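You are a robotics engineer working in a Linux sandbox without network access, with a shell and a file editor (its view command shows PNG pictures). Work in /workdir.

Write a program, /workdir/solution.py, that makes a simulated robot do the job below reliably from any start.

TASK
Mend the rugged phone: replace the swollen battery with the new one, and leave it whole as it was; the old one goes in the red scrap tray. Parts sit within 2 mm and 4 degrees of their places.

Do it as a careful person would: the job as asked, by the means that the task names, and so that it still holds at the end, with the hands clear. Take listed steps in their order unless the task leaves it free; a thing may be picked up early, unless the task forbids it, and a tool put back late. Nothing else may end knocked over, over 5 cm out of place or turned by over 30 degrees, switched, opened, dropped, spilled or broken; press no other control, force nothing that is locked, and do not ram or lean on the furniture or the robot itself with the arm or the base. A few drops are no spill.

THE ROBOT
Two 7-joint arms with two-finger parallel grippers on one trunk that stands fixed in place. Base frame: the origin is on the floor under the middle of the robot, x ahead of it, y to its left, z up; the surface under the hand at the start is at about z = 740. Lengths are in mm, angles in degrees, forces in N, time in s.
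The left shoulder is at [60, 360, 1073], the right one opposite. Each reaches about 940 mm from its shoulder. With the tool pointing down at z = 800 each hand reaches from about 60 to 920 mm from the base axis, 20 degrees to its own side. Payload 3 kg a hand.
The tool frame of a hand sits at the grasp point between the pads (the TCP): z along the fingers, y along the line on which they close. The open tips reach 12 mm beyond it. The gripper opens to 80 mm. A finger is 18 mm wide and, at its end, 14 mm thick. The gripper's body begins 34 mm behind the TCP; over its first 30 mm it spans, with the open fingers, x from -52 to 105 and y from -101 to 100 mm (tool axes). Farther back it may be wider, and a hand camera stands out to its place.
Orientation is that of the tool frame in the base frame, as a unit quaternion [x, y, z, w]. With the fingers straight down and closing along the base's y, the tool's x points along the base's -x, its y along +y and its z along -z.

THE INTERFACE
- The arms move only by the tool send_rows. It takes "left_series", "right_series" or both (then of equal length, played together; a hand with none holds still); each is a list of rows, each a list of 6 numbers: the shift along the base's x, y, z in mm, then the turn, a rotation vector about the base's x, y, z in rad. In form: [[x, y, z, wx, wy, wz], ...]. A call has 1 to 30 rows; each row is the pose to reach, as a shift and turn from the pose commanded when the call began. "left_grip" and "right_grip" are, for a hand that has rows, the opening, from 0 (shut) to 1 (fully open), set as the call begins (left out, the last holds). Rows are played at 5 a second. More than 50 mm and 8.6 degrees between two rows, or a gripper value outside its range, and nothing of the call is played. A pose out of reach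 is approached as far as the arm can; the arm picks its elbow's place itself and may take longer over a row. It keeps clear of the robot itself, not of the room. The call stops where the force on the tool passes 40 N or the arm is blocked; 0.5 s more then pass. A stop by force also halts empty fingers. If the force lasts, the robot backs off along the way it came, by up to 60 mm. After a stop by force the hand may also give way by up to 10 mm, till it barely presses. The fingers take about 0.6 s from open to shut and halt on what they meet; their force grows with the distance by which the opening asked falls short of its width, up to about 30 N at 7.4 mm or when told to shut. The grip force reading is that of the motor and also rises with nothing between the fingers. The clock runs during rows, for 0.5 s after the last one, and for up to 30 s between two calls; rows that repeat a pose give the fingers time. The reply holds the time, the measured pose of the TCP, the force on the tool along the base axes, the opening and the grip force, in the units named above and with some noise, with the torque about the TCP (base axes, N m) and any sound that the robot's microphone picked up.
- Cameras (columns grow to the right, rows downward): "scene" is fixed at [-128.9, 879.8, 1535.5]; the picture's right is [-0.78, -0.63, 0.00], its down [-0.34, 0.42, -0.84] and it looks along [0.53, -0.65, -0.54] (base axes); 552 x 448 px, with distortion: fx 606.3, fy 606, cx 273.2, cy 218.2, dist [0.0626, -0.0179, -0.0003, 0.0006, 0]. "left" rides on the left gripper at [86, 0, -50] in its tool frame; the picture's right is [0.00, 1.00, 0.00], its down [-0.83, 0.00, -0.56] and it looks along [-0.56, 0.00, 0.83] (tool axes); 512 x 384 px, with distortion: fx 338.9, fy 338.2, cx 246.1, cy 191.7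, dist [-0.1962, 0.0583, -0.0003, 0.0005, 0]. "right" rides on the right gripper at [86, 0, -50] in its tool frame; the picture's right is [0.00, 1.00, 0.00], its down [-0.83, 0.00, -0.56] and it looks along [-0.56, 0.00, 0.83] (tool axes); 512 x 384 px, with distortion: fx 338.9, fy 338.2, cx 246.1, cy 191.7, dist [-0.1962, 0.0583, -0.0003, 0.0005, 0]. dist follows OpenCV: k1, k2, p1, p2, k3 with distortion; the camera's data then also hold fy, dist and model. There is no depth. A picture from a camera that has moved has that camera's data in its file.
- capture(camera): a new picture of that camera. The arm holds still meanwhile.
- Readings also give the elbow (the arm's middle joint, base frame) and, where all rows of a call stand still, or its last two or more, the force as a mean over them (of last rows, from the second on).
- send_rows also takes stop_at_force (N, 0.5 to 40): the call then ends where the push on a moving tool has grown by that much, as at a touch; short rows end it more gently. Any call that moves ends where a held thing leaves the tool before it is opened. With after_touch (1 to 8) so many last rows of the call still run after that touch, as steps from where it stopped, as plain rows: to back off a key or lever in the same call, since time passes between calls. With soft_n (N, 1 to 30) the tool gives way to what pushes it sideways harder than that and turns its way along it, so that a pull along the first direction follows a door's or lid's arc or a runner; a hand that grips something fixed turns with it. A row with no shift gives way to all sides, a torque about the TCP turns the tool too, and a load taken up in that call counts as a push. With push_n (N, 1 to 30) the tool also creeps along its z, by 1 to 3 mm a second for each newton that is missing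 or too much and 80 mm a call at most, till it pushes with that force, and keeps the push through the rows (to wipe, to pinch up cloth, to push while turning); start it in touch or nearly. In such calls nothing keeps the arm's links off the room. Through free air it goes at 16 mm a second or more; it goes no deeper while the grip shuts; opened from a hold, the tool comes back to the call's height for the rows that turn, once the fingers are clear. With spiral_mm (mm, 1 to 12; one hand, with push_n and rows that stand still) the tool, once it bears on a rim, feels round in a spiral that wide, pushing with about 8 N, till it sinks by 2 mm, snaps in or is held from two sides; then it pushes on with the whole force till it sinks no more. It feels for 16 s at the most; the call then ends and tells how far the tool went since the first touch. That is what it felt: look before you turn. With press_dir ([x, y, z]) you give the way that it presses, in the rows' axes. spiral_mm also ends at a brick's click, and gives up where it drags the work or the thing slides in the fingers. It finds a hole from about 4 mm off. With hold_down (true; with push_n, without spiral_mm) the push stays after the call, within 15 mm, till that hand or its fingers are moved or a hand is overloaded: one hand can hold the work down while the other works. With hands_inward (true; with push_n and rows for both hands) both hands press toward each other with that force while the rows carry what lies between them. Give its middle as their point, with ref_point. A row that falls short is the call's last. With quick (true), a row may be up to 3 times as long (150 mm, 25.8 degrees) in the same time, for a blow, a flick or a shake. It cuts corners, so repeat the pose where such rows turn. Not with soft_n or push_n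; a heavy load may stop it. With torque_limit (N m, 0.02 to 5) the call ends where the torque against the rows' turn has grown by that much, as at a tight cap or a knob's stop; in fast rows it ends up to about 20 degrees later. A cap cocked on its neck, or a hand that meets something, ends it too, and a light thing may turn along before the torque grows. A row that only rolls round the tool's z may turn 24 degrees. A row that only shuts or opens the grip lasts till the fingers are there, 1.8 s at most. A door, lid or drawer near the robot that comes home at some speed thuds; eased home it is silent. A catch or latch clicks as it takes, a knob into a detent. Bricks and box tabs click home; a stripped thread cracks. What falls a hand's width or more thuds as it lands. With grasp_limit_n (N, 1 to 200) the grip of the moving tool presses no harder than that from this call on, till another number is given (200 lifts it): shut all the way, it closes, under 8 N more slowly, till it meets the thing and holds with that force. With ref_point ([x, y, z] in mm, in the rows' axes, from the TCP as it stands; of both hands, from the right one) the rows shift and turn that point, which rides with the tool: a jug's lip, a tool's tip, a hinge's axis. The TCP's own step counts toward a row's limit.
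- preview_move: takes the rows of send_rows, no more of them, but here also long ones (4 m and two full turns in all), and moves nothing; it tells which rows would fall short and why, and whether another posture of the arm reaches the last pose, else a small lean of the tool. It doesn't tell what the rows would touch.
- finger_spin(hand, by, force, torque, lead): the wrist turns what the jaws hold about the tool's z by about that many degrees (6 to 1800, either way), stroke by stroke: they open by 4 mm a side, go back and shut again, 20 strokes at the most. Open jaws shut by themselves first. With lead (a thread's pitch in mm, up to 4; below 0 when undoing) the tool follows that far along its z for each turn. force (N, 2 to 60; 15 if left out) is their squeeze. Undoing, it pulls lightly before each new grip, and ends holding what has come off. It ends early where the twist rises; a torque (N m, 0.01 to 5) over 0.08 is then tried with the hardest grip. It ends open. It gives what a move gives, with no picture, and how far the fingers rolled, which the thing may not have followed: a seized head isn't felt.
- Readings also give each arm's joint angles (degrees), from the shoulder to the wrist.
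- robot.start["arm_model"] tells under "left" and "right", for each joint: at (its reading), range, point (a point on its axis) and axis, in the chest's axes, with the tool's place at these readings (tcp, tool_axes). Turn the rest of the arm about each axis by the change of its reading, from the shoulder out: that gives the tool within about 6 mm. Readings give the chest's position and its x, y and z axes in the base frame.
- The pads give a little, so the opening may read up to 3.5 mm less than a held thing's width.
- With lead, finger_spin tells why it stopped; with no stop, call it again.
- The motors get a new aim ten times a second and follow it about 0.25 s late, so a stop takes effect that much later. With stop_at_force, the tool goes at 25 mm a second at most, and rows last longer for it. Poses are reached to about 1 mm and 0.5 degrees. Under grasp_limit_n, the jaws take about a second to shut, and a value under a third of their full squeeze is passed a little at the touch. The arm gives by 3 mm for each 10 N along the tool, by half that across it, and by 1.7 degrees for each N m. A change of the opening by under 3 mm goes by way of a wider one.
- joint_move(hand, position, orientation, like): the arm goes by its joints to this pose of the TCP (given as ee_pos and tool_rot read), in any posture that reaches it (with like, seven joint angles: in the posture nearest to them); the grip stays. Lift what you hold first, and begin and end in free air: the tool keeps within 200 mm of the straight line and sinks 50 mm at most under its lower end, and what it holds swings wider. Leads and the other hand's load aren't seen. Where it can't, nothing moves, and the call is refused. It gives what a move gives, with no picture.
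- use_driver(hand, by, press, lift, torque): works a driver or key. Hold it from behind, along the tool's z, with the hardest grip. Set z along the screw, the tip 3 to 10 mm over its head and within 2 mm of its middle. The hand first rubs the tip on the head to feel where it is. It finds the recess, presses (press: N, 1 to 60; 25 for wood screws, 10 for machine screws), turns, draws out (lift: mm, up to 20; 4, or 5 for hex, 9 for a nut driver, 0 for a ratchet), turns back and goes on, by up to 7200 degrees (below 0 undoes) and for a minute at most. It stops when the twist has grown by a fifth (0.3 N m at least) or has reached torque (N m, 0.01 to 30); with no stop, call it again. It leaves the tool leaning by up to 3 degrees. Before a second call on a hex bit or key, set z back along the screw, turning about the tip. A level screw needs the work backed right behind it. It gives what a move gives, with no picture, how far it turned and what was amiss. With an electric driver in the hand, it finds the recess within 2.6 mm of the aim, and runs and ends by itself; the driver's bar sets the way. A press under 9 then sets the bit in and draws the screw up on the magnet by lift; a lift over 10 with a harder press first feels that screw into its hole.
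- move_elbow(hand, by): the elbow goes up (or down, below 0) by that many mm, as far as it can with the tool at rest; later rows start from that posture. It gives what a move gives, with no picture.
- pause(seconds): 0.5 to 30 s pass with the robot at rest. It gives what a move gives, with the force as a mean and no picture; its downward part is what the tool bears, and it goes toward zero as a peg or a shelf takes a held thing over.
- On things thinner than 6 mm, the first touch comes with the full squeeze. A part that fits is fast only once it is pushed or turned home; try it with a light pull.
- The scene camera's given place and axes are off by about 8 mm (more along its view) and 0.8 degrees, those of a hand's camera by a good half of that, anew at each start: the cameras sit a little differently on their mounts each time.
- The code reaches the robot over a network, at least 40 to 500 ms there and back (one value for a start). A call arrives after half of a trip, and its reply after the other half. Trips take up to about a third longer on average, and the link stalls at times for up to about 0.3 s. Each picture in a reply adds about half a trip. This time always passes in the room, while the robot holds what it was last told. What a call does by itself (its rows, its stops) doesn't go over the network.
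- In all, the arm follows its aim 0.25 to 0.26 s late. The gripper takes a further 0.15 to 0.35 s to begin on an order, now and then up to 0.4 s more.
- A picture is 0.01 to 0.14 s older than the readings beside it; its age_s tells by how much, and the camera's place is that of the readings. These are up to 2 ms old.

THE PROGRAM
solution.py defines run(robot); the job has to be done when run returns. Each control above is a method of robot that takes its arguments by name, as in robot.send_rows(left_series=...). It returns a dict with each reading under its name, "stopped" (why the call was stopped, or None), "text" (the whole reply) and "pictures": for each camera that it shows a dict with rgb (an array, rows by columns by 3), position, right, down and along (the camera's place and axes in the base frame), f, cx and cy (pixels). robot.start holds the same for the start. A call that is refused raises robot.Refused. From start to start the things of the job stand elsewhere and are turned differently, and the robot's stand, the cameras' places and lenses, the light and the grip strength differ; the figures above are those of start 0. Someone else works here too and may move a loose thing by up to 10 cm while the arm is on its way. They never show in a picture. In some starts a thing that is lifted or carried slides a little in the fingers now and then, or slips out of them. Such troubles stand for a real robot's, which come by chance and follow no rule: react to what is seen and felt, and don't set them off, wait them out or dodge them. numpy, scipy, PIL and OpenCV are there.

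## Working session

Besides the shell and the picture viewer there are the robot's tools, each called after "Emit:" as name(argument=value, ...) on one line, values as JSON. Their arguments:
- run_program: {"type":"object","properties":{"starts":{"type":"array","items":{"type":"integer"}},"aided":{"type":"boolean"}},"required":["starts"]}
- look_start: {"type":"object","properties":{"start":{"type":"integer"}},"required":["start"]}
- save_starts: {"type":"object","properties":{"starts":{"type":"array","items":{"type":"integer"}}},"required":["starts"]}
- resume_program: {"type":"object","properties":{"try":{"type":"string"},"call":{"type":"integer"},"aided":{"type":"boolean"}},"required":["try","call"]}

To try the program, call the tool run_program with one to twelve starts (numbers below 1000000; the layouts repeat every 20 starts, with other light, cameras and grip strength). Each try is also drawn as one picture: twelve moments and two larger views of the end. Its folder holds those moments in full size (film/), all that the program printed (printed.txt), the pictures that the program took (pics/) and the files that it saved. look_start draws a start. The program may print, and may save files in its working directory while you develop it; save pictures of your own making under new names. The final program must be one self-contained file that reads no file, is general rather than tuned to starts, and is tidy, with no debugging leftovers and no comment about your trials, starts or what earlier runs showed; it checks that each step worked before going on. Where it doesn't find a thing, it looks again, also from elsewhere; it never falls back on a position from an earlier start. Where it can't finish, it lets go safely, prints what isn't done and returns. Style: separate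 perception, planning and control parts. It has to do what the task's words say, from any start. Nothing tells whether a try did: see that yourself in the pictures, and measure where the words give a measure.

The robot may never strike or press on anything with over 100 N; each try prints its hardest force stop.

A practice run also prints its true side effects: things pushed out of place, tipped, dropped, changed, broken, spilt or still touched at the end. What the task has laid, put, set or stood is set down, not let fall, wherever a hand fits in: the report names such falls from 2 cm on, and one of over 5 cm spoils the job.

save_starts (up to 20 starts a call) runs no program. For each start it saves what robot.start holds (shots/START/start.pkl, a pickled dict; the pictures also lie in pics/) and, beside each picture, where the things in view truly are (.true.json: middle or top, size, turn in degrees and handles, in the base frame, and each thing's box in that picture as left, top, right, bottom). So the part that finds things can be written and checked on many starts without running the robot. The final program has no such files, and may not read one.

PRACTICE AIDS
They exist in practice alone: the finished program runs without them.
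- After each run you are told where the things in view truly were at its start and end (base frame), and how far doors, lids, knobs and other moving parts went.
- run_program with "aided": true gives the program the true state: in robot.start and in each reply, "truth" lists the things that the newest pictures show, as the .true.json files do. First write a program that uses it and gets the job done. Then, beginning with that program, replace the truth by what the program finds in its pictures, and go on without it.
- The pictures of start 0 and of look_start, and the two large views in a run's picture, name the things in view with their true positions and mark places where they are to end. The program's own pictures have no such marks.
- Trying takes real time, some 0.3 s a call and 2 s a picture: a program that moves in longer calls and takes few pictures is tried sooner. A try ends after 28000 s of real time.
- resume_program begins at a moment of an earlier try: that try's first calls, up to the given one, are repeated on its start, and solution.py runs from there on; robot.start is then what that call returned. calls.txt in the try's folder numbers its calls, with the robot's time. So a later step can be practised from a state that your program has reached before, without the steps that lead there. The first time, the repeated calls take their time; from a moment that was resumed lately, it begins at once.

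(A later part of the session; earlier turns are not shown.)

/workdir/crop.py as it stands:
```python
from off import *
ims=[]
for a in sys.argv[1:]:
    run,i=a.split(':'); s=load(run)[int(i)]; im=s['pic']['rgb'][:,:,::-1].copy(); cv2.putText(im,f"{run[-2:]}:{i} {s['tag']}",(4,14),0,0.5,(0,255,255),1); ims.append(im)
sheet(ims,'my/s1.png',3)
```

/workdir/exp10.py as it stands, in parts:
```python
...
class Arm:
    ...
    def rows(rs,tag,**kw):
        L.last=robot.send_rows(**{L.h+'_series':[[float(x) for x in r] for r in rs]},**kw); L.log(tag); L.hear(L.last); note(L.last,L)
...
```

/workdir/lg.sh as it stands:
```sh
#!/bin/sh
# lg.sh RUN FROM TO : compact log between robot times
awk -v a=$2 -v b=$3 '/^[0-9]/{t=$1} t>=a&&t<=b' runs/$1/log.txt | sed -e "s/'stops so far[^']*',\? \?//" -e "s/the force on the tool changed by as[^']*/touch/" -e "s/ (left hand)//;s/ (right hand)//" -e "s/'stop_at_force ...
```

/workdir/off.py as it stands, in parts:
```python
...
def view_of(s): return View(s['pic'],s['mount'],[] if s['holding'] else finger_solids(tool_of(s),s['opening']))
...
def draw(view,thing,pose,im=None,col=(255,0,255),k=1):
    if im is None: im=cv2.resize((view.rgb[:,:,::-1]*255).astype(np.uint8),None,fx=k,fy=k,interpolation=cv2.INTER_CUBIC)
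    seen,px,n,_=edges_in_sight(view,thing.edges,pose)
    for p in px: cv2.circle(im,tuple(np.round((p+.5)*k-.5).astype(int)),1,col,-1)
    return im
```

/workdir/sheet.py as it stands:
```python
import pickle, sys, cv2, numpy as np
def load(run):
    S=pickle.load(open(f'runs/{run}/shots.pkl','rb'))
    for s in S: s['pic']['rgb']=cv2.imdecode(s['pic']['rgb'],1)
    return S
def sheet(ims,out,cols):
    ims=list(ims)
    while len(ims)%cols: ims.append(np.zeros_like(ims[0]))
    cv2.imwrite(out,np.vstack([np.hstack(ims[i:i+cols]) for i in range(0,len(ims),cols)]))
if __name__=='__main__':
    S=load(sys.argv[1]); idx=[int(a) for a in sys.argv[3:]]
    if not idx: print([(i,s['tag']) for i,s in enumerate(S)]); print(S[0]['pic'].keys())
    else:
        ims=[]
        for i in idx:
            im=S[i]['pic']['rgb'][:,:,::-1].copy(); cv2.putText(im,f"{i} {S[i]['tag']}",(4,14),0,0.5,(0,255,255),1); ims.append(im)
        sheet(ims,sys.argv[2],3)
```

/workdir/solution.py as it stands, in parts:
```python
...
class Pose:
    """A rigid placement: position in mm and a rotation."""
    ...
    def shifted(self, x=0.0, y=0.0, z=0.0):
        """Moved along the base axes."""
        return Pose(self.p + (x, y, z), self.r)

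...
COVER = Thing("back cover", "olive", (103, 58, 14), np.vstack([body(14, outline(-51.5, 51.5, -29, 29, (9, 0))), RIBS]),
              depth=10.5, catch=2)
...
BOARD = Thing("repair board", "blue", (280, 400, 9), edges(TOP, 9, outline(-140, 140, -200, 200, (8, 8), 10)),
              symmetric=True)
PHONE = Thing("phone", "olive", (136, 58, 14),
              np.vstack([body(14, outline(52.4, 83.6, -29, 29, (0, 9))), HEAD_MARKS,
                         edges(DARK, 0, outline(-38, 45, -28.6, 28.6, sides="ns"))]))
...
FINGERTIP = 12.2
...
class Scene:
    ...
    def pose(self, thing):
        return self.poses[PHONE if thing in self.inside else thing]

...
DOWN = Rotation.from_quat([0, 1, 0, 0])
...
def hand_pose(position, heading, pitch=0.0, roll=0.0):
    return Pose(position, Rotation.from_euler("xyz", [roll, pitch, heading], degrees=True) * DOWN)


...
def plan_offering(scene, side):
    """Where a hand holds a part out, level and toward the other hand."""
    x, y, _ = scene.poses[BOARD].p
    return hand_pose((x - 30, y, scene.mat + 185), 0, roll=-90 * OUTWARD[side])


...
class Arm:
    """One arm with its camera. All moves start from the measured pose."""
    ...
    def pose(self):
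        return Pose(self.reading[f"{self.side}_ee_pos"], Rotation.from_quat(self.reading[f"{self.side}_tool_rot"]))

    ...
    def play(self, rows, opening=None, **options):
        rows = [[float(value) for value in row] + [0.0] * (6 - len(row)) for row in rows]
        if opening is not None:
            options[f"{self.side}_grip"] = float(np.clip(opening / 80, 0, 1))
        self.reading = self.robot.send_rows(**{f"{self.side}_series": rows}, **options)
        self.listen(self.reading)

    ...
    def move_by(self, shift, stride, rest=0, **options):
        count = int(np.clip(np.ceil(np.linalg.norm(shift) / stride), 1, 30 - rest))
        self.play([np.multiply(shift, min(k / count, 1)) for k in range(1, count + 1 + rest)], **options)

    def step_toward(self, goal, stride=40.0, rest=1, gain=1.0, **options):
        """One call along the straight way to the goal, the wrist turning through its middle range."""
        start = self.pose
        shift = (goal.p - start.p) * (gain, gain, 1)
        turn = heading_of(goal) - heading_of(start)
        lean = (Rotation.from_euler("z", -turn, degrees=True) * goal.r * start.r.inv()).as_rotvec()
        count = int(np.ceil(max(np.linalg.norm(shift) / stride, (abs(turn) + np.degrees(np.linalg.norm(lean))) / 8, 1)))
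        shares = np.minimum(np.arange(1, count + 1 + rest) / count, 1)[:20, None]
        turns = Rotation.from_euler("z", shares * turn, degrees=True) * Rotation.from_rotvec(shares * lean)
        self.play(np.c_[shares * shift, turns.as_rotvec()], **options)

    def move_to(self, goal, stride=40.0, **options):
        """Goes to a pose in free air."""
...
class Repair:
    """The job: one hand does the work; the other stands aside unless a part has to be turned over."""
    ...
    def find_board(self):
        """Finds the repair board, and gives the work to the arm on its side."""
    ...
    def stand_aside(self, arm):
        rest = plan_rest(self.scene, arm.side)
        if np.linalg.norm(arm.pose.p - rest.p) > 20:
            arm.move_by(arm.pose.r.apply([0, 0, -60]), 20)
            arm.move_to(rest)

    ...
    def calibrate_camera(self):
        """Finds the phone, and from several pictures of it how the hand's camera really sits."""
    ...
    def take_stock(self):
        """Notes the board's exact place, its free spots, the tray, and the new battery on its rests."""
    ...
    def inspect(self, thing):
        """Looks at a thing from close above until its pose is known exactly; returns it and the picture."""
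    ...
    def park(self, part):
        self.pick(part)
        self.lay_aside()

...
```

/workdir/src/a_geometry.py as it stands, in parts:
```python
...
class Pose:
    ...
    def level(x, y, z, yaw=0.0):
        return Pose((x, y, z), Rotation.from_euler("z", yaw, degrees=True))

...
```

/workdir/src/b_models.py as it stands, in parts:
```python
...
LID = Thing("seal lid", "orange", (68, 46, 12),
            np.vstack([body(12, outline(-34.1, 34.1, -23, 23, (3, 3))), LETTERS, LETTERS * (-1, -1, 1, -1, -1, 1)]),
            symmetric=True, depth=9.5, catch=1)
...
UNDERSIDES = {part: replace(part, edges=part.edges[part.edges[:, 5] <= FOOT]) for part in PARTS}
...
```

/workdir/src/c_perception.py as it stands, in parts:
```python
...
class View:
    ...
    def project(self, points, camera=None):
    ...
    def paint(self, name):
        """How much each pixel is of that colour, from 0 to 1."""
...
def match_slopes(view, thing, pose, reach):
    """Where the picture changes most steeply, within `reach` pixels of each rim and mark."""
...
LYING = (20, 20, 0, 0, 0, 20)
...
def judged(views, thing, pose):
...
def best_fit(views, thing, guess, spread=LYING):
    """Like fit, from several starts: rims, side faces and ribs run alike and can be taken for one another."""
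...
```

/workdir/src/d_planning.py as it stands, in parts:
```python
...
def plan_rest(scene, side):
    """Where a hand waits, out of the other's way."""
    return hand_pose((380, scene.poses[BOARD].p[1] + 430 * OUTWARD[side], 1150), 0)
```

```bash
cd /workdir; cat src/[a-e]_*.py > solution.py; cat >> solution.py <<'E'

def run(robot):
    r=Repair(robot); r.find_board(); sc=r.scene
    sc.poses[PHONE]=sc.poses[BOARD].shifted(z=24)
    arms={a.side:a for a in (r.worker,r.helper)}
    def show(t,a):
        d=a.reading; print(t,a.side,np.round(a.pose.p),'elbow',np.round(d[a.side+'_elbow']),np.round(d[a.side+'_joint angles']),d['stopped'])
    print('board',sc.poses[BOARD].p)
    for side in ('right','left'):
        a=arms[side]; o=arms['left' if side=='right' else 'right']
        r.stand_aside(o); r.stand_aside(a); show('rest',a)
        offer=plan_offering(sc,side)
        try:
            a.move_to(offer@Pose((0,0,-130))); show('wait',a)
            a.reading=robot.move_elbow(hand=side,by=300); show('elbow',a)
            a.move_to(offer); show('offer',a)
            a.move_to(hand_pose(offer.p-(0,0,70),0)); show('down',a)
            a.reading=robot.move_elbow(hand=side,by=300); show('elbow',a)
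            r.stand_aside(a); show('rest',a)
        except Mishap as e: show(str(e),a)
E
```

```text
(no output)
```

Emit:
run_program(starts=[12,4], aided=true)

```text
start 12: the program ran to its end; ended at 28 s after 15 calls; force stops 0; side effects: none; picture: runs/022_start12/film.png
truly, at the start (base frame, mm): new battery middle [403.0, 245.0, 762.0], turned -90.0 degrees; phone back cover middle [467.0, 125.0, 771.0], turned -90.0 degrees; scrap red top [401.0, -10.0, 753.0], turned -90.0 degrees; rugged phone middle [483.0, 125.0, 766.0], turned -90.0 degrees; red scrap tray middle [401.0, -10.0, 760.0], turned -90.0 degrees; phone repair board middle [473.0, 125.0, 750.0], turned -90.0 degrees; red staff t-shirt middle [402.0, 631.0, 782.0]; rugged phone leaflet middle [773.0, 280.0, 873.0], turned -86.0 degrees
truly, at the end (base frame, mm): new battery middle [403.0, 245.0, 762.0], turned -90.0 degrees; phone back cover middle [467.0, 125.0, 771.0], turned -90.0 degrees; scrap red top [401.0, -10.0, 753.0], turned -90.0 degrees; red staff t-shirt middle [402.0, 631.0, 782.0]
board [490. 120. 740.]
rest right [ 382. -309. 1149.] elbow [ -88. -415. 1359.] [ 17. -43.  -6. 146.  -4.  77.  14.] None
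the hand met something on its way right [ 398. -240. 1099.] elbow [ -57. -432. 1370.] [ 25. -39. -12. 152.  13.  62.   8.] stopped in row 5 (right hand): the arm was blocked; the commanded pose is now the measured one
rest left [ 378.  554. 1151.] elbow [ -65.  368. 1374.] [ -9. -36. -18. 139. -11.  76. -21.] None
wait left [460. 251. 932.] elbow [ 246.  350. 1340.] [ 17.  21. -32. 142.  81. 105. -72.] None
elbow left [460. 252. 932.] elbow [ 238.  385. 1348.] [ -2.  18. -13. 142.  78.  99. -71.] None
offer left [460. 122. 934.] elbow [ 229.  341. 1351.] [  8.  16.  -3. 144.  94.  89. -71.] None
down left [460. 120. 862.] elbow [ 168.  293. 1374.] [ 35.   9.  -4. 144.   1.  27.  30.] None
elbow left [460. 120. 862.] elbow [ 168.  293. 1374.] [ 35.   9.  -4. 144.   1.  27.  30.] None
rest left [ 380.  550. 1148.] elbow [ -84.  427. 1360.] [  9. -41. -32. 139. -20.  78. -11.] None

start 4: the program ran to its end; ended at 44 s after 21 calls; force stops 0; side effects: none; picture: runs/022_start4/film.png
truly, at the start (base frame, mm): new battery middle [403.0, 95.0, 762.0], turned -90.0 degrees; phone back cover middle [467.0, -25.0, 771.0], turned -90.0 degrees; scrap red top [401.0, -160.0, 753.0], turned -90.0 degrees; red scrap tray middle [401.0, -160.0, 760.0], turned -90.0 degrees; rugged phone leaflet middle [812.0, -63.0, 873.0], turned -96.0 degrees; rugged phone middle [483.0, -25.0, 766.0], turned -90.0 degrees; phone repair board middle [473.0, -25.0, 750.0], turned -90.0 degrees; red staff t-shirt middle [402.0, 481.0, 782.0]
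truly, at the end (base frame, mm): phone back cover middle [467.0, -25.0, 771.0], turned -90.0 degrees; scrap red top [401.0, -160.0, 753.0], turned -90.0 degrees; red staff t-shirt middle [402.0, 481.0, 782.0]
board [490. -30. 740.]
rest right [ 379. -460. 1150.] elbow [ -87. -359. 1363.] [ -5. -42. -10. 144.  -7.  77. -11.] None
wait right [ 457. -162.  932.] elbow [ 230. -318. 1346.] [ 27.  19. -28. 145.  92.  98. -71.] None
elbow right [ 458. -162.  932.] elbow [ 230. -318. 1350.] [ 27.  19. -28. 145.  93.  98. -71.] None
offer right [460. -29. 930.] elbow [ 219. -270. 1344.] [ 38.  20. -19. 141. 110.  89. -69.] None
down right [460. -31. 867.] elbow [ 150. -220. 1354.] [ 72.  17. -32. 134.  17.  32.  27.] None
elbow right [460. -31. 867.] elbow [ 150. -220. 1354.] [ 72.  17. -32. 134.  17.  32.  27.] None
rest right [ 380. -459. 1150.] elbow [ -88. -553. 1295.] [ 40. -58. -40. 142. -33.  89.  17.] None
rest left [ 381.  397. 1149.] elbow [ -98.  380. 1355.] [  4. -44.  -8. 146.  -6.  78.  -1.] None
wait left [462. 100. 934.] elbow [ 220.  276. 1348.] [ 43.  20. -35. 144. 103.  97. -69.] None
elbow left [462. 100. 934.] elbow [ 225.  314. 1350.] [ 22.  17. -14. 144. 100.  91. -70.] None
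offer left [462. -30. 935.] elbow [ 228.  272. 1338.] [ 30.  21.  -4. 136. 115.  81. -69.] None
down left [461. -31. 864.] elbow [ 159.  194. 1338.] [ 69.  22. -24. 125.  15.  36.  34.] None
elbow left [461. -31. 864.] elbow [ 162.  195. 1336.] [ 69.  22. -24. 125.  15.  36.  34.] None
rest left [ 380.  400. 1146.] elbow [ -77.  545. 1306.] [ 42. -56. -35. 145. -28.  86.  22.] None
```

```bash
cd /workdir; python - <<'E'
import json
for s in range(20):
    T={}
    for c in ['scene','left','right']:
        for t in json.load(open(f'shots/{s}/pics/000_{c}.true.json'))['things']: T[t['name']]=t
    print(s,[round(x) for x in T['phone repair board']['centre'][:2]],end='; ')
E
sed -i 's/hand_pose((380, scene.poses\[BOARD\].p\[1\] + 430 \* OUTWARD\[side\], 1150), 0)/hand_pose((550, scene.poses[BOARD].p[1] + 430 * OUTWARD[side], 1130), 0)/' src/d_planning.py
cat src/[a-e]_*.py > solution.py; cat >> solution.py <<'E'

def run(robot):
    r=Repair(robot); r.find_board(); sc=r.scene
    sc.poses[PHONE]=sc.poses[BOARD].shifted(z=24)
    arms={a.side:a for a in (r.worker,r.helper)}
    E=[]; play=Arm.play
    def chunked(self,rows,opening=None,**o):
        start=self.pose
        for k in list(range(2,len(rows),3))+[len(rows)-1]:
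            goals=[Pose(start.p+np.array(x[:3]),Rotation.from_rotvec((list(x[3:])+[0,0,0])[:3])*start.r) for x in rows[max(0,k-2):k+1]]
            now=self.pose
            if k==len(rows)-1: goals=goals[-((k+1)%3 or 1):]
            play(self,[np.r_[g.p-now.p,(g.r*now.r.inv()).as_rotvec()] for g in goals],opening,**o); E.append(self.reading[self.side+'_elbow'][1])
            if self.touched: return
    Arm.play=chunked
    def show(t,a):
        d=a.reading; print(t,a.side,np.round(a.pose.p),'elbow',np.round(d[a.side+'_elbow']),'min',min(E or [0]),np.round(d[a.side+'_joint angles']),d['stopped'],[l for l in d['text'].split('\n') if 'leant' in l]); E.clear()
    print('board',sc.poses[BOARD].p)
    for side in ('right','right'):
        a=arms[side]; o=arms['left' if side=='right' else 'right']
        r.stand_aside(o); r.stand_aside(a); show('rest',a)
        offer=plan_offering(sc,side)
        try:
            a.move_to(offer@Pose((0,0,-130)),stride=30); show('wait',a)
            a.move_to(offer,stride=30); show('offer',a)
            a.move_to(hand_pose(offer.p-(0,0,70),0),stride=30); show('down',a)
            a.move_to(hand_pose(offer.p+(90,-90,-90),0),stride=30); show('park',a)
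            a.move_by((0,0,100),30)
            p=plan_rest(sc,side)
            a.reading=robot.joint_move(hand=side,position=list(p.p),orientation=list(p.r.as_quat()),like=[0,0,0,120,0,60,0]); show('joint',a)
        except (Mishap,robot.Refused) as e: show(str(e),a)
E
```

```text
0 [473, 75]; 1 [473, -75]; 2 [523, 125]; 3 [523, -25]; 4 [473, -25]; 5 [473, 25]; 6 [573, 75]; 7 [473, -25]; 8 [473, -75]; 9 [523, 125]; 10 [523, 75]; 11 [523, 25]; 12 [473, 125]; 13 [523, 75]; 14 [523, -25]; 15 [473, 25]; 16 [523, 125]; 17 [473, 25]; 18 [473, 75]; 19 [473, 25]; 
```

Emit:
run_program(starts=[12,4], aided=true)

```text
start 12: the program crashed; ended at 4 s after 3 calls; force stops 0; side effects: none; picture: runs/023_start12/film.png
truly, at the start (base frame, mm): new battery middle [403.0, 245.0, 762.0], turned -90.0 degrees; phone back cover middle [467.0, 125.0, 771.0], turned -90.0 degrees; scrap red top [401.0, -10.0, 753.0], turned -90.0 degrees; rugged phone middle [483.0, 125.0, 766.0], turned -90.0 degrees; red scrap tray middle [401.0, -10.0, 760.0], turned -90.0 degrees; phone repair board middle [473.0, 125.0, 750.0], turned -90.0 degrees; red staff t-shirt middle [402.0, 631.0, 782.0]; rugged phone leaflet middle [773.0, 280.0, 873.0], turned -86.0 degrees
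truly, at the end (base frame, mm): new battery middle [403.0, 245.0, 762.0], turned -90.0 degrees; phone back cover middle [467.0, 125.0, 771.0], turned -90.0 degrees; scrap red top [401.0, -10.0, 753.0], turned -90.0 degrees; red staff t-shirt middle [402.0, 631.0, 782.0]; rugged phone middle [483.0, 125.0, 766.0], turned -90.0 degrees; phone repair board middle [473.0, 125.0, 750.0], turned -90.0 degrees
board [490. 120. 740.]
Traceback (most recent call last):
  File "solution.py", line 1465, in run
    r.stand_aside(o); r.stand_aside(a); show('rest',a)
    ~~~~~~~~~~~~~^^^
  File "solution.py", line 1056, in stand_aside
    arm.move_by(arm.pose.r.apply([0, 0, -60]), 20)
    ~~~~~~~~~~~^^^^^^^^^^^^^^^^^^^^^^^^^^^^^^^^^^^
  File "solution.py", line 974, in move_by
    self.play([np.multiply(shift, min(k / count, 1)) for k in range(1, count + 1 + rest)], **options)
    ~~~~~~~~~^^^^^^^^^^^^^^^^^^^^^^^^^^^^^^^^^^^^^^^^^^^^^^^^^^^^^^^^^^^^^^^^^^^^^^^^^^^^^^^^^^^^^^^^
  File "solution.py", line 1457, in chunked
    play(self,[np.r_[g.p-now.p,(g.r*now.r.inv()).as_rotvec()] for g in goals],opening,**o); E.append(self.reading[self.side+'_elbow'][1])
    ~~~~^^^^^^^^^^^^^^^^^^^^^^^^^^^^^^^^^^^^^^^^^^^^^^^^^^^^^^^^^^^^^^^^^^^^^^^^^^^^^^^^^^
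  File "solution.py", line 966, in play
    self.reading = self.robot.send_rows(**{f"{self.side}_series": rows}, **options)
                   ~~~~~~~~~~~~~~~~~~~~^^^^^^^^^^^^^^^^^^^^^^^^^^^^^^^^^^^^^^^^^^^^
Refused: row 1 steps farther than a row can; nothing moved

start 4: the program crashed; ended at 4 s after 3 calls; force stops 0; side effects: none; picture: runs/023_start4/film.png
truly, at the start (base frame, mm): new battery middle [403.0, 95.0, 762.0], turned -90.0 degrees; phone back cover middle [467.0, -25.0, 771.0], turned -90.0 degrees; scrap red top [401.0, -160.0, 753.0], turned -90.0 degrees; red scrap tray middle [401.0, -160.0, 760.0], turned -90.0 degrees; rugged phone leaflet middle [812.0, -63.0, 873.0], turned -96.0 degrees; rugged phone middle [483.0, -25.0, 766.0], turned -90.0 degrees; phone repair board middle [473.0, -25.0, 750.0], turned -90.0 degrees; red staff t-shirt middle [402.0, 481.0, 782.0]
truly, at the end (base frame, mm): new battery middle [403.0, 95.0, 762.0], turned -90.0 degrees; phone back cover middle [467.0, -25.0, 771.0], turned -90.0 degrees; scrap red top [401.0, -160.0, 753.0], turned -90.0 degrees; red scrap tray middle [401.0, -160.0, 760.0], turned -90.0 degrees; rugged phone leaflet middle [812.0, -63.0, 873.0], turned -96.0 degrees; rugged phone middle [483.0, -25.0, 766.0], turned -90.0 degrees; phone repair board middle [473.0, -25.0, 750.0], turned -90.0 degrees; red staff t-shirt middle [402.0, 481.0, 782.0]
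board [490. -30. 740.]
Traceback (most recent call last):
  File "solution.py", line 1465, in run
    r.stand_aside(o); r.stand_aside(a); show('rest',a)
                      ~~~~~~~~~~~~~^^^
  File "solution.py", line 1056, in stand_aside
    arm.move_by(arm.pose.r.apply([0, 0, -60]), 20)
    ~~~~~~~~~~~^^^^^^^^^^^^^^^^^^^^^^^^^^^^^^^^^^^
  File "solution.py", line 974, in move_by
    self.play([np.multiply(shift, min(k / count, 1)) for k in range(1, count + 1 + rest)], **options)
    ~~~~~~~~~^^^^^^^^^^^^^^^^^^^^^^^^^^^^^^^^^^^^^^^^^^^^^^^^^^^^^^^^^^^^^^^^^^^^^^^^^^^^^^^^^^^^^^^^
  File "solution.py", line 1457, in chunked
    play(self,[np.r_[g.p-now.p,(g.r*now.r.inv()).as_rotvec()] for g in goals],opening,**o); E.append(self.reading[self.side+'_elbow'][1])
    ~~~~^^^^^^^^^^^^^^^^^^^^^^^^^^^^^^^^^^^^^^^^^^^^^^^^^^^^^^^^^^^^^^^^^^^^^^^^^^^^^^^^^^
  File "solution.py", line 966, in play
    self.reading = self.robot.send_rows(**{f"{self.side}_series": rows}, **options)
                   ~~~~~~~~~~~~~~~~~~~~^^^^^^^^^^^^^^^^^^^^^^^^^^^^^^^^^^^^^^^^^^^^
Refused: row 1 steps farther than a row can; nothing moved
```

```bash
cd /workdir; python - <<'E'
s=open('solution.py').read()
a=s.index("        for k in list(range(2,len(rows),3))"); b=s.index("            play(self,[np.r_[g.p")
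s=s[:a]+"""        for k in range(0,len(rows),3):
            goals=[Pose(start.p+np.array(x[:3]),Rotation.from_rotvec((list(x[3:])+[0,0,0])[:3])*start.r) for x in rows[k:k+3]]
            now=self.pose
"""+s[b:]
s=s.replace("count = int(np.ceil(max(np.linalg.norm(shift) / stride, (abs(turn) + np.degrees(np.linalg.norm(lean))) / 8, 1)))","count = int(np.ceil(max(np.linalg.norm(shift) / stride, (abs(turn) + np.degrees(np.linalg.norm(lean))) / 6.5, 1)))")
open('solution.py','w').write(s)
E
```

```text
(no output)
```

Emit:
run_program(starts=[12,16], aided=true)

```text
start 12: the program ran to its end; ended at 51 s after 40 calls; force stops 0; side effects: none; picture: runs/024_start12/film.png
truly, at the start (base frame, mm): new battery middle [403.0, 245.0, 762.0], turned -90.0 degrees; phone back cover middle [467.0, 125.0, 771.0], turned -90.0 degrees; scrap red top [401.0, -10.0, 753.0], turned -90.0 degrees; rugged phone middle [483.0, 125.0, 766.0], turned -90.0 degrees; red scrap tray middle [401.0, -10.0, 760.0], turned -90.0 degrees; phone repair board middle [473.0, 125.0, 750.0], turned -90.0 degrees; red staff t-shirt middle [402.0, 631.0, 782.0]; rugged phone leaflet middle [773.0, 280.0, 873.0], turned -86.0 degrees
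truly, at the end (base frame, mm): new battery middle [403.0, 245.0, 762.0], turned -90.0 degrees; phone back cover middle [467.0, 125.0, 771.0], turned -90.0 degrees; scrap red top [401.0, -10.0, 753.0], turned -90.0 degrees; red staff t-shirt middle [402.0, 631.0, 782.0]
board [490. 120. 740.]
rest right [ 551. -312. 1129.] elbow [  78. -366. 1399.] min 359.5 [ 13. -12.  -7. 123.  -1.  69.   7.] None []
wait right [460. -10. 934.] elbow [ 221. -284. 1348.] min -368.7 [ 30.  19.  -8. 140. 111.  84. -69.] None []
offer right [459. 120. 934.] elbow [ 230. -235. 1319.] min -251.7 [ 36.  26.   0. 128. 124.  74. -68.] None []
down right [460. 120. 863.] elbow [ 153. -146. 1298.] min -231.1 [ 76.  32. -27. 110.  21.  42.  36.] None []
park right [550.  29. 843.] elbow [ 201. -159. 1293.] min -159.3 [ 64.  35. -27. 110.  23.  41.  24.] None []
joint right [ 550. -310. 1130.] elbow [  77. -354. 1398.] min -191.0 [  3. -12.   3. 123.   1.  69.   5.] None []
rest right [ 550. -310. 1130.] elbow [  77. -354. 1398.] min 0 [  3. -12.   3. 123.   1.  69.   5.] None []
wait right [461. -10. 935.] elbow [ 233. -299. 1344.] min -360.2 [ 18.  19.   3. 139. 109.  82. -70.] None []
offer right [459. 119. 933.] elbow [ 243. -252. 1321.] min -273.0 [ 26.  26.  11. 127. 122.  71. -70.] None []
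down right [460. 120. 864.] elbow [ 169. -158. 1305.] min -247.9 [ 69.  30. -19. 110.  15.  41.  40.] None []
park right [548.  29. 845.] elbow [ 207. -175. 1296.] min -175.4 [ 59.  33. -21. 110.  18.  40.  27.] None []
joint right [ 549. -310. 1130.] elbow [  76. -354. 1398.] min -210.7 [  4. -12.   2. 123.   0.  69.   6.] None []

start 16: the program ran to its end; ended at 51 s after 39 calls; force stops 0; side effects: none; picture: runs/024_start16/film.png
truly, at the start (base frame, mm): new battery middle [453.0, 245.0, 762.0], turned -90.0 degrees; phone back cover middle [517.0, 125.0, 771.0], turned -90.0 degrees; scrap red top [451.0, -10.0, 753.0], turned -90.0 degrees; red scrap tray middle [451.0, -10.0, 760.0], turned -90.0 degrees; red staff t-shirt middle [452.0, 631.0, 782.0]; rugged phone middle [533.0, 125.0, 766.0], turned -90.0 degrees; phone repair board middle [523.0, 125.0, 750.0], turned -90.0 degrees
truly, at the end (base frame, mm): new battery middle [453.0, 245.0, 762.0], turned -90.0 degrees; phone back cover middle [517.0, 125.0, 771.0], turned -90.0 degrees; red staff t-shirt middle [452.0, 631.0, 782.0]
board [550.  80. 740.]
rest right [ 551. -351. 1128.] elbow [  75. -381. 1400.] min 353.9 [ 19. -12. -17. 123.  -4.  69.   4.] None []
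wait right [521. -51. 933.] elbow [ 250. -278. 1326.] min -380.7 [ 30.  25. -17. 132. 106.  90. -65.] None []
offer right [520.  81. 933.] elbow [ 245. -229. 1311.] min -253.0 [ 38.  29. -10. 123. 119.  80. -63.] None []
down right [520.  80. 864.] elbow [ 166. -136. 1287.] min -226.0 [ 76.  36. -35. 106.  28.  46.  26.] None []
park right [611. -11. 842.] elbow [ 215. -149. 1268.] min -149.2 [ 63.  41. -34. 103.  31.  46.  14.] None []
joint right [ 550. -350. 1130.] elbow [  76. -358. 1398.] min -176.3 [  1. -12.   0. 123.   0.  69.   1.] None []
rest right [ 550. -350. 1130.] elbow [  76. -358. 1398.] min 0 [  1. -12.   0. 123.   0.  69.   1.] None []
wait right [519. -48. 933.] elbow [ 260. -318. 1328.] min -362.7 [ 11.  24.   3. 132. 102.  83. -66.] None []
offer right [521.  80. 934.] elbow [ 270. -273. 1308.] min -291.5 [ 19.  29.  10. 122. 113.  72. -65.] None []
down right [519.  81. 864.] elbow [ 193. -165. 1299.] min -261.9 [ 62.  32. -20. 108.  16.  42.  34.] None []
park right [610. -10. 844.] elbow [ 240. -180. 1280.] min -180.0 [ 52.  37. -21. 103.  18.  43.  21.] None []
joint right [ 549. -350. 1130.] elbow [  72. -360. 1395.] min -209.8 [  2. -12.  -0. 124.  -0.  69.   1.] None []
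```

```bash
cd /workdir; ./lg.sh 021_start53 0 10000 400 | grep -E "#(4[2-9]|6[7-9]|7[0-9]|8[0-6]) " | grep -v "^[0-9]" | cut -c1-150; python crop.py 021_start53:46 021_start53:68 021_start53:69 021_start53:71 021_start53:81 021_start53:84
```

```text
   #42   examine seal lid [496.5 129.6 762.1] yaw -3.7 tilt 2.8 FLIPPED q=0.92
   #43   examine seal lid [496.9 129.5 761.5] yaw -3.8 tilt 3.2 FLIPPED q=0.93
   #44   hold seal lid change [0.3 -0.7 0.1 0.0 -0.0 0.0] part [497.4 129.4 788.2] yaw -3.9 tilt 3.2 q=0.84
   #45   hold seal lid change [1.5 -0.5 -1.6 -0.0 0.0 -0.1] part [517.3 234.2 785.7] yaw -0.2 tilt 0.4 q=0.93
   #46   examine seal lid None FLIPPED q=0.00
   #47   survey seal lid MISSING
   #48   survey seal lid MISSING
   #49   survey seal lid [510.1 230.1 759.6] yaw 10.0 tilt 17.2
   #67   examine phone [515.5 74.7 763.3] yaw -0.1 tilt 0.0 q=0.96
   #68   examine seal lid None FLIPPED q=0.00
   #69   survey seal lid [515.3 225.3 768.5] yaw -5.3 tilt 27.3
   #70   examine seal lid None FLIPPED q=0.00
   #71   examine seal lid [514.0 233.9 748.0] yaw -0.8 tilt 5.4 FLIPPED q=0.94
   #72   examine seal lid None FLIPPED q=0.00
   #73   survey seal lid MISSING
   #74   survey seal lid MISSING
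   #75   survey seal lid [500.8 211.9 775.3] yaw -15.5 tilt 55.6
   #76   examine seal lid None FLIPPED q=0.00
   #77   examine seal lid None FLIPPED q=0.00
   #78   survey scrap tray [450.4 -60.9 748.3] yaw 0.1 tilt 0.0; back cover MISSING; seal lid MISSING; swollen battery [450.6 -63.6 750.7] yaw 0.5 til
   #79   survey back cover [564.8 160.3 748.3] yaw 10.7 tilt 0.0; seal lid MISSING
   #80   survey seal lid [513.1 235.4 751.1] yaw 5.3 tilt 10.4
   #81   examine seal lid None FLIPPED q=0.00
   #82   survey seal lid MISSING
   #83   survey seal lid [514.8 229.6 755.7] yaw -0.0 tilt 28.5
   #84   examine seal lid None FLIPPED q=0.00
   #85   examine seal lid [513.4 233.6 748.2] yaw -0.2 tilt 2.5 FLIPPED q=0.87
   #86   examine seal lid [514.5 234.1 748.3] yaw 0.0 tilt 0.0 FLIPPED q=0.77
```

View /workdir/my/s1.png

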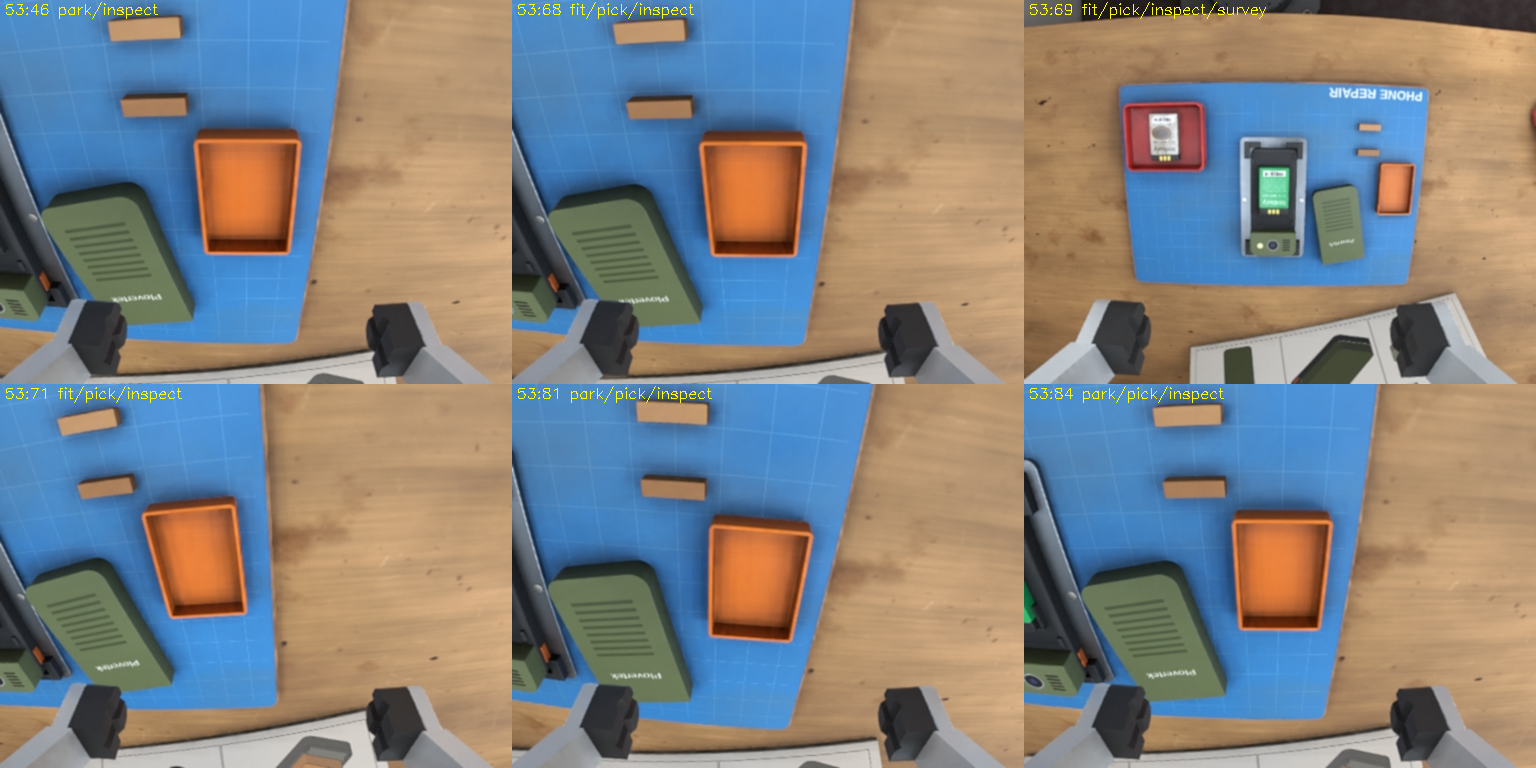

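```bash
cd /workdir; cat > f1.py <<'E'
from off import *
S=load('021_start53'); ims=[]
for i in (46,68,81):
    v=view_of(S[i]); m=UNDERSIDES[LID]
    s=best_fit([v],m,Pose.level(514.3,234,748.3,0),LYING); print(i,s.pose.p,s.pose.yaw,s.quality,judged([v],m,Pose.level(514.3,234,748.3,0)).quality)
    mt=match_slopes(v,m,s.pose,2); print(np.round(mt.offsets[mt.found],1)[::3], (~mt.found).sum(), len(mt.found))
    im=draw(v,m,s.pose,k=4); c=(v.project(s.pose.p)*4).astype(int)
    ims.append(im[c[1]-330:c[1]+270,c[0]-260:c[0]+260])
    if i==46: ims.append(cv2.cvtColor(cv2.resize((v.paint('orange')*255).astype(np.uint8),None,fx=4,fy=4),cv2.COLOR_GRAY2BGR)[c[1]-330:c[1]+270,c[0]-260:c[0]+260])
sheet(ims[:3],'my/s1.png',3)
E
python f1.py
```

```text
46 [514.75988708 233.83430629 748.3       ] 0.08542715211372774 0.9344262295081968 0.7459016393442623
[ 0.2  0.2  0.2  0.2  0.2  0.3  0.5  0.1 -0.3 -0.  -0.2 -0.2 -0.2  0.3
  0.3  0.2  0.2  0.2  0.3  0.4  0.3  0.4  0.4  0.3  0.2  0.3  0.3  0.4
  0.3  0.3  0.3  0.2 -1.1 -0.8 -0.4 -0.6 -0.7 -0.6 -0.6] 6 122
68 [514.65395351 233.92566432 748.3       ] 0.023794017832709628 0.7049180327868853 0.7131147540983607
[ 0.   0.1  0.1  0.1  0.1  0.1  0.2  0.3  0.3  0.1  0.3  0.3  0.3  0.2
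  0.2  0.2  0.2  0.2  0.2  0.5  0.3  0.4  0.2  0.2  0.3  0.3  0.3  0.3
 -1.2 -1.1 -1.1 -0.7 -1.2] 24 122
81 [514.94509572 233.91264273 748.3       ] 0.12375377428945519 0.8934426229508197 0.5409836065573771
[ 0.4  0.3  0.3  0.2  0.1  0.1  0.1 -0.1  0.2  0.2 -0.1 -0.2  0.2  0.3
  0.4  0.2  0.2  0.2  0.2  0.4  0.3  0.2  0.3  0.3  0.5  0.4  0.4  0.5
  0.4  0.3  0.3  0.2 -1.  -1.1 -0.7 -0.7 -0.7 -0.7] 10 122
```

View /workdir/my/s1.png

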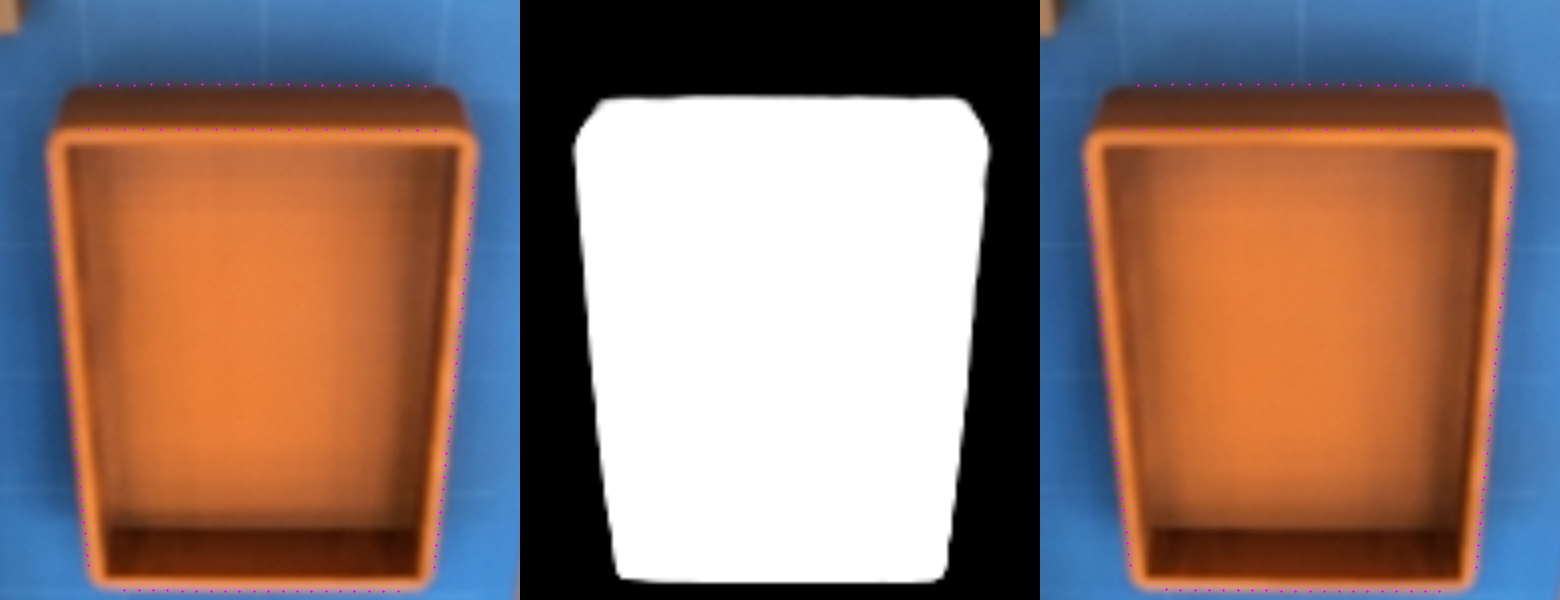

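```bash
cd /workdir; cat src/[a-e]_*.py > solution.py; cat >> solution.py <<'E'

def run(robot):
    r=Repair(robot); r.find_board(); r.calibrate_camera(); r.take_stock(); sc=r.scene; a=r.arm
    r.park(COVER); r.park(LID)
    for part,force,w,d in ((COVER,3,20,(0,15,0)),(COVER,8,20,(0,-15,0)),(COVER,2,20,(-20,0,0)),(LID,3,10,(0,15,0)),(LID,8,10,(0,-15,0))):
        p,_=r.inspect(part)
        top=p@Pose((0,0,part.size[2]+FINGERTIP),DOWN)
        a.move_to(top.shifted(z=10),opening=w)
        a.move_by((0,0,-15),3,stop_at_force=2); z=a.pose.p[2]
        a.move_by(d,2,push_n=force); F=a.reading[a.side+'_force']; q=a.pose
        a.move_by((0,0,25),8)
        p2,_=r.inspect(part)
        print(part.name,force,d,'touch',round(z-top.p[2],1),'F',F,'hand',np.round(q.p-top.p,1),'moved',np.round(p2.p-p.p,1),round(p2.yaw-p.yaw,1))
E
```

```text
(no output)
```

Emit:
run_program(starts=[5], aided=true)

```text
start 5: the program ran to its end; ended at 162 s after 103 calls; force stops 0; side effects: none; picture: runs/025_start5/film.png
truly, at the start (base frame, mm): new battery middle [403.0, 145.0, 762.0], turned -90.0 degrees; phone back cover middle [467.0, 25.0, 771.0], turned -90.0 degrees; scrap red top [401.0, -110.0, 753.0], turned -90.0 degrees; red scrap tray middle [401.0, -110.0, 760.0], turned -90.0 degrees; rugged phone middle [483.0, 25.0, 766.0], turned -90.0 degrees; phone repair board middle [473.0, 25.0, 750.0], turned -90.0 degrees; rugged phone leaflet middle [781.0, 138.0, 873.0], turned -97.0 degrees; red staff t-shirt middle [402.0, 531.0, 782.0]
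truly, at the end (base frame, mm): new battery middle [403.0, 145.0, 762.0], turned -90.0 degrees; inner seal lid middle [518.0, -66.0, 755.0], turned -90.0 degrees; phone back cover middle [512.0, 132.0, 756.0], turned -90.0 degrees; swollen battery middle [467.0, 25.0, 769.0], turned -90.0 degrees; scrap red top [401.0, -110.0, 753.0], turned -90.0 degrees; rugged phone middle [483.0, 25.0, 766.0], turned -90.0 degrees; phone repair board middle [473.0, 25.0, 750.0], turned -90.0 degrees; red scrap tray middle [401.0, -110.0, 760.0], turned -90.0 degrees; rugged phone leaflet middle [781.0, 138.0, 873.0], turned -97.0 degrees
back cover 3 (0, 15, 0) touch 0.8 F [-0.9, -1.9, 2.9] hand [-0.5 13.7  0.8] moved [0.2 2.7 0. ] -0.1
back cover 8 (0, -15, 0) touch 0.8 F [0.0, 5.9, 8.5] hand [  1.4 -14.1   0.6] moved [ 0.7 -3.7  0. ] 0.1
back cover 2 (-20, 0, 0) touch 0.8 F [-0.5, 0.1, 0.2] hand [-19.5  -0.4   0.8] moved [-5.4 -1.   0. ] -0.1
seal lid 3 (0, 15, 0) touch 0.6 F [0.6, -2.0, 1.6] hand [ 0.4 16.2  0.5] moved [-0.   2.9  0. ] -0.2
seal lid 8 (0, -15, 0) touch 0.5 F [-0.6, 5.7, 8.2] hand [  0.4 -13.3   0.5] moved [ 1.1 -4.2  0. ] 0.1
```

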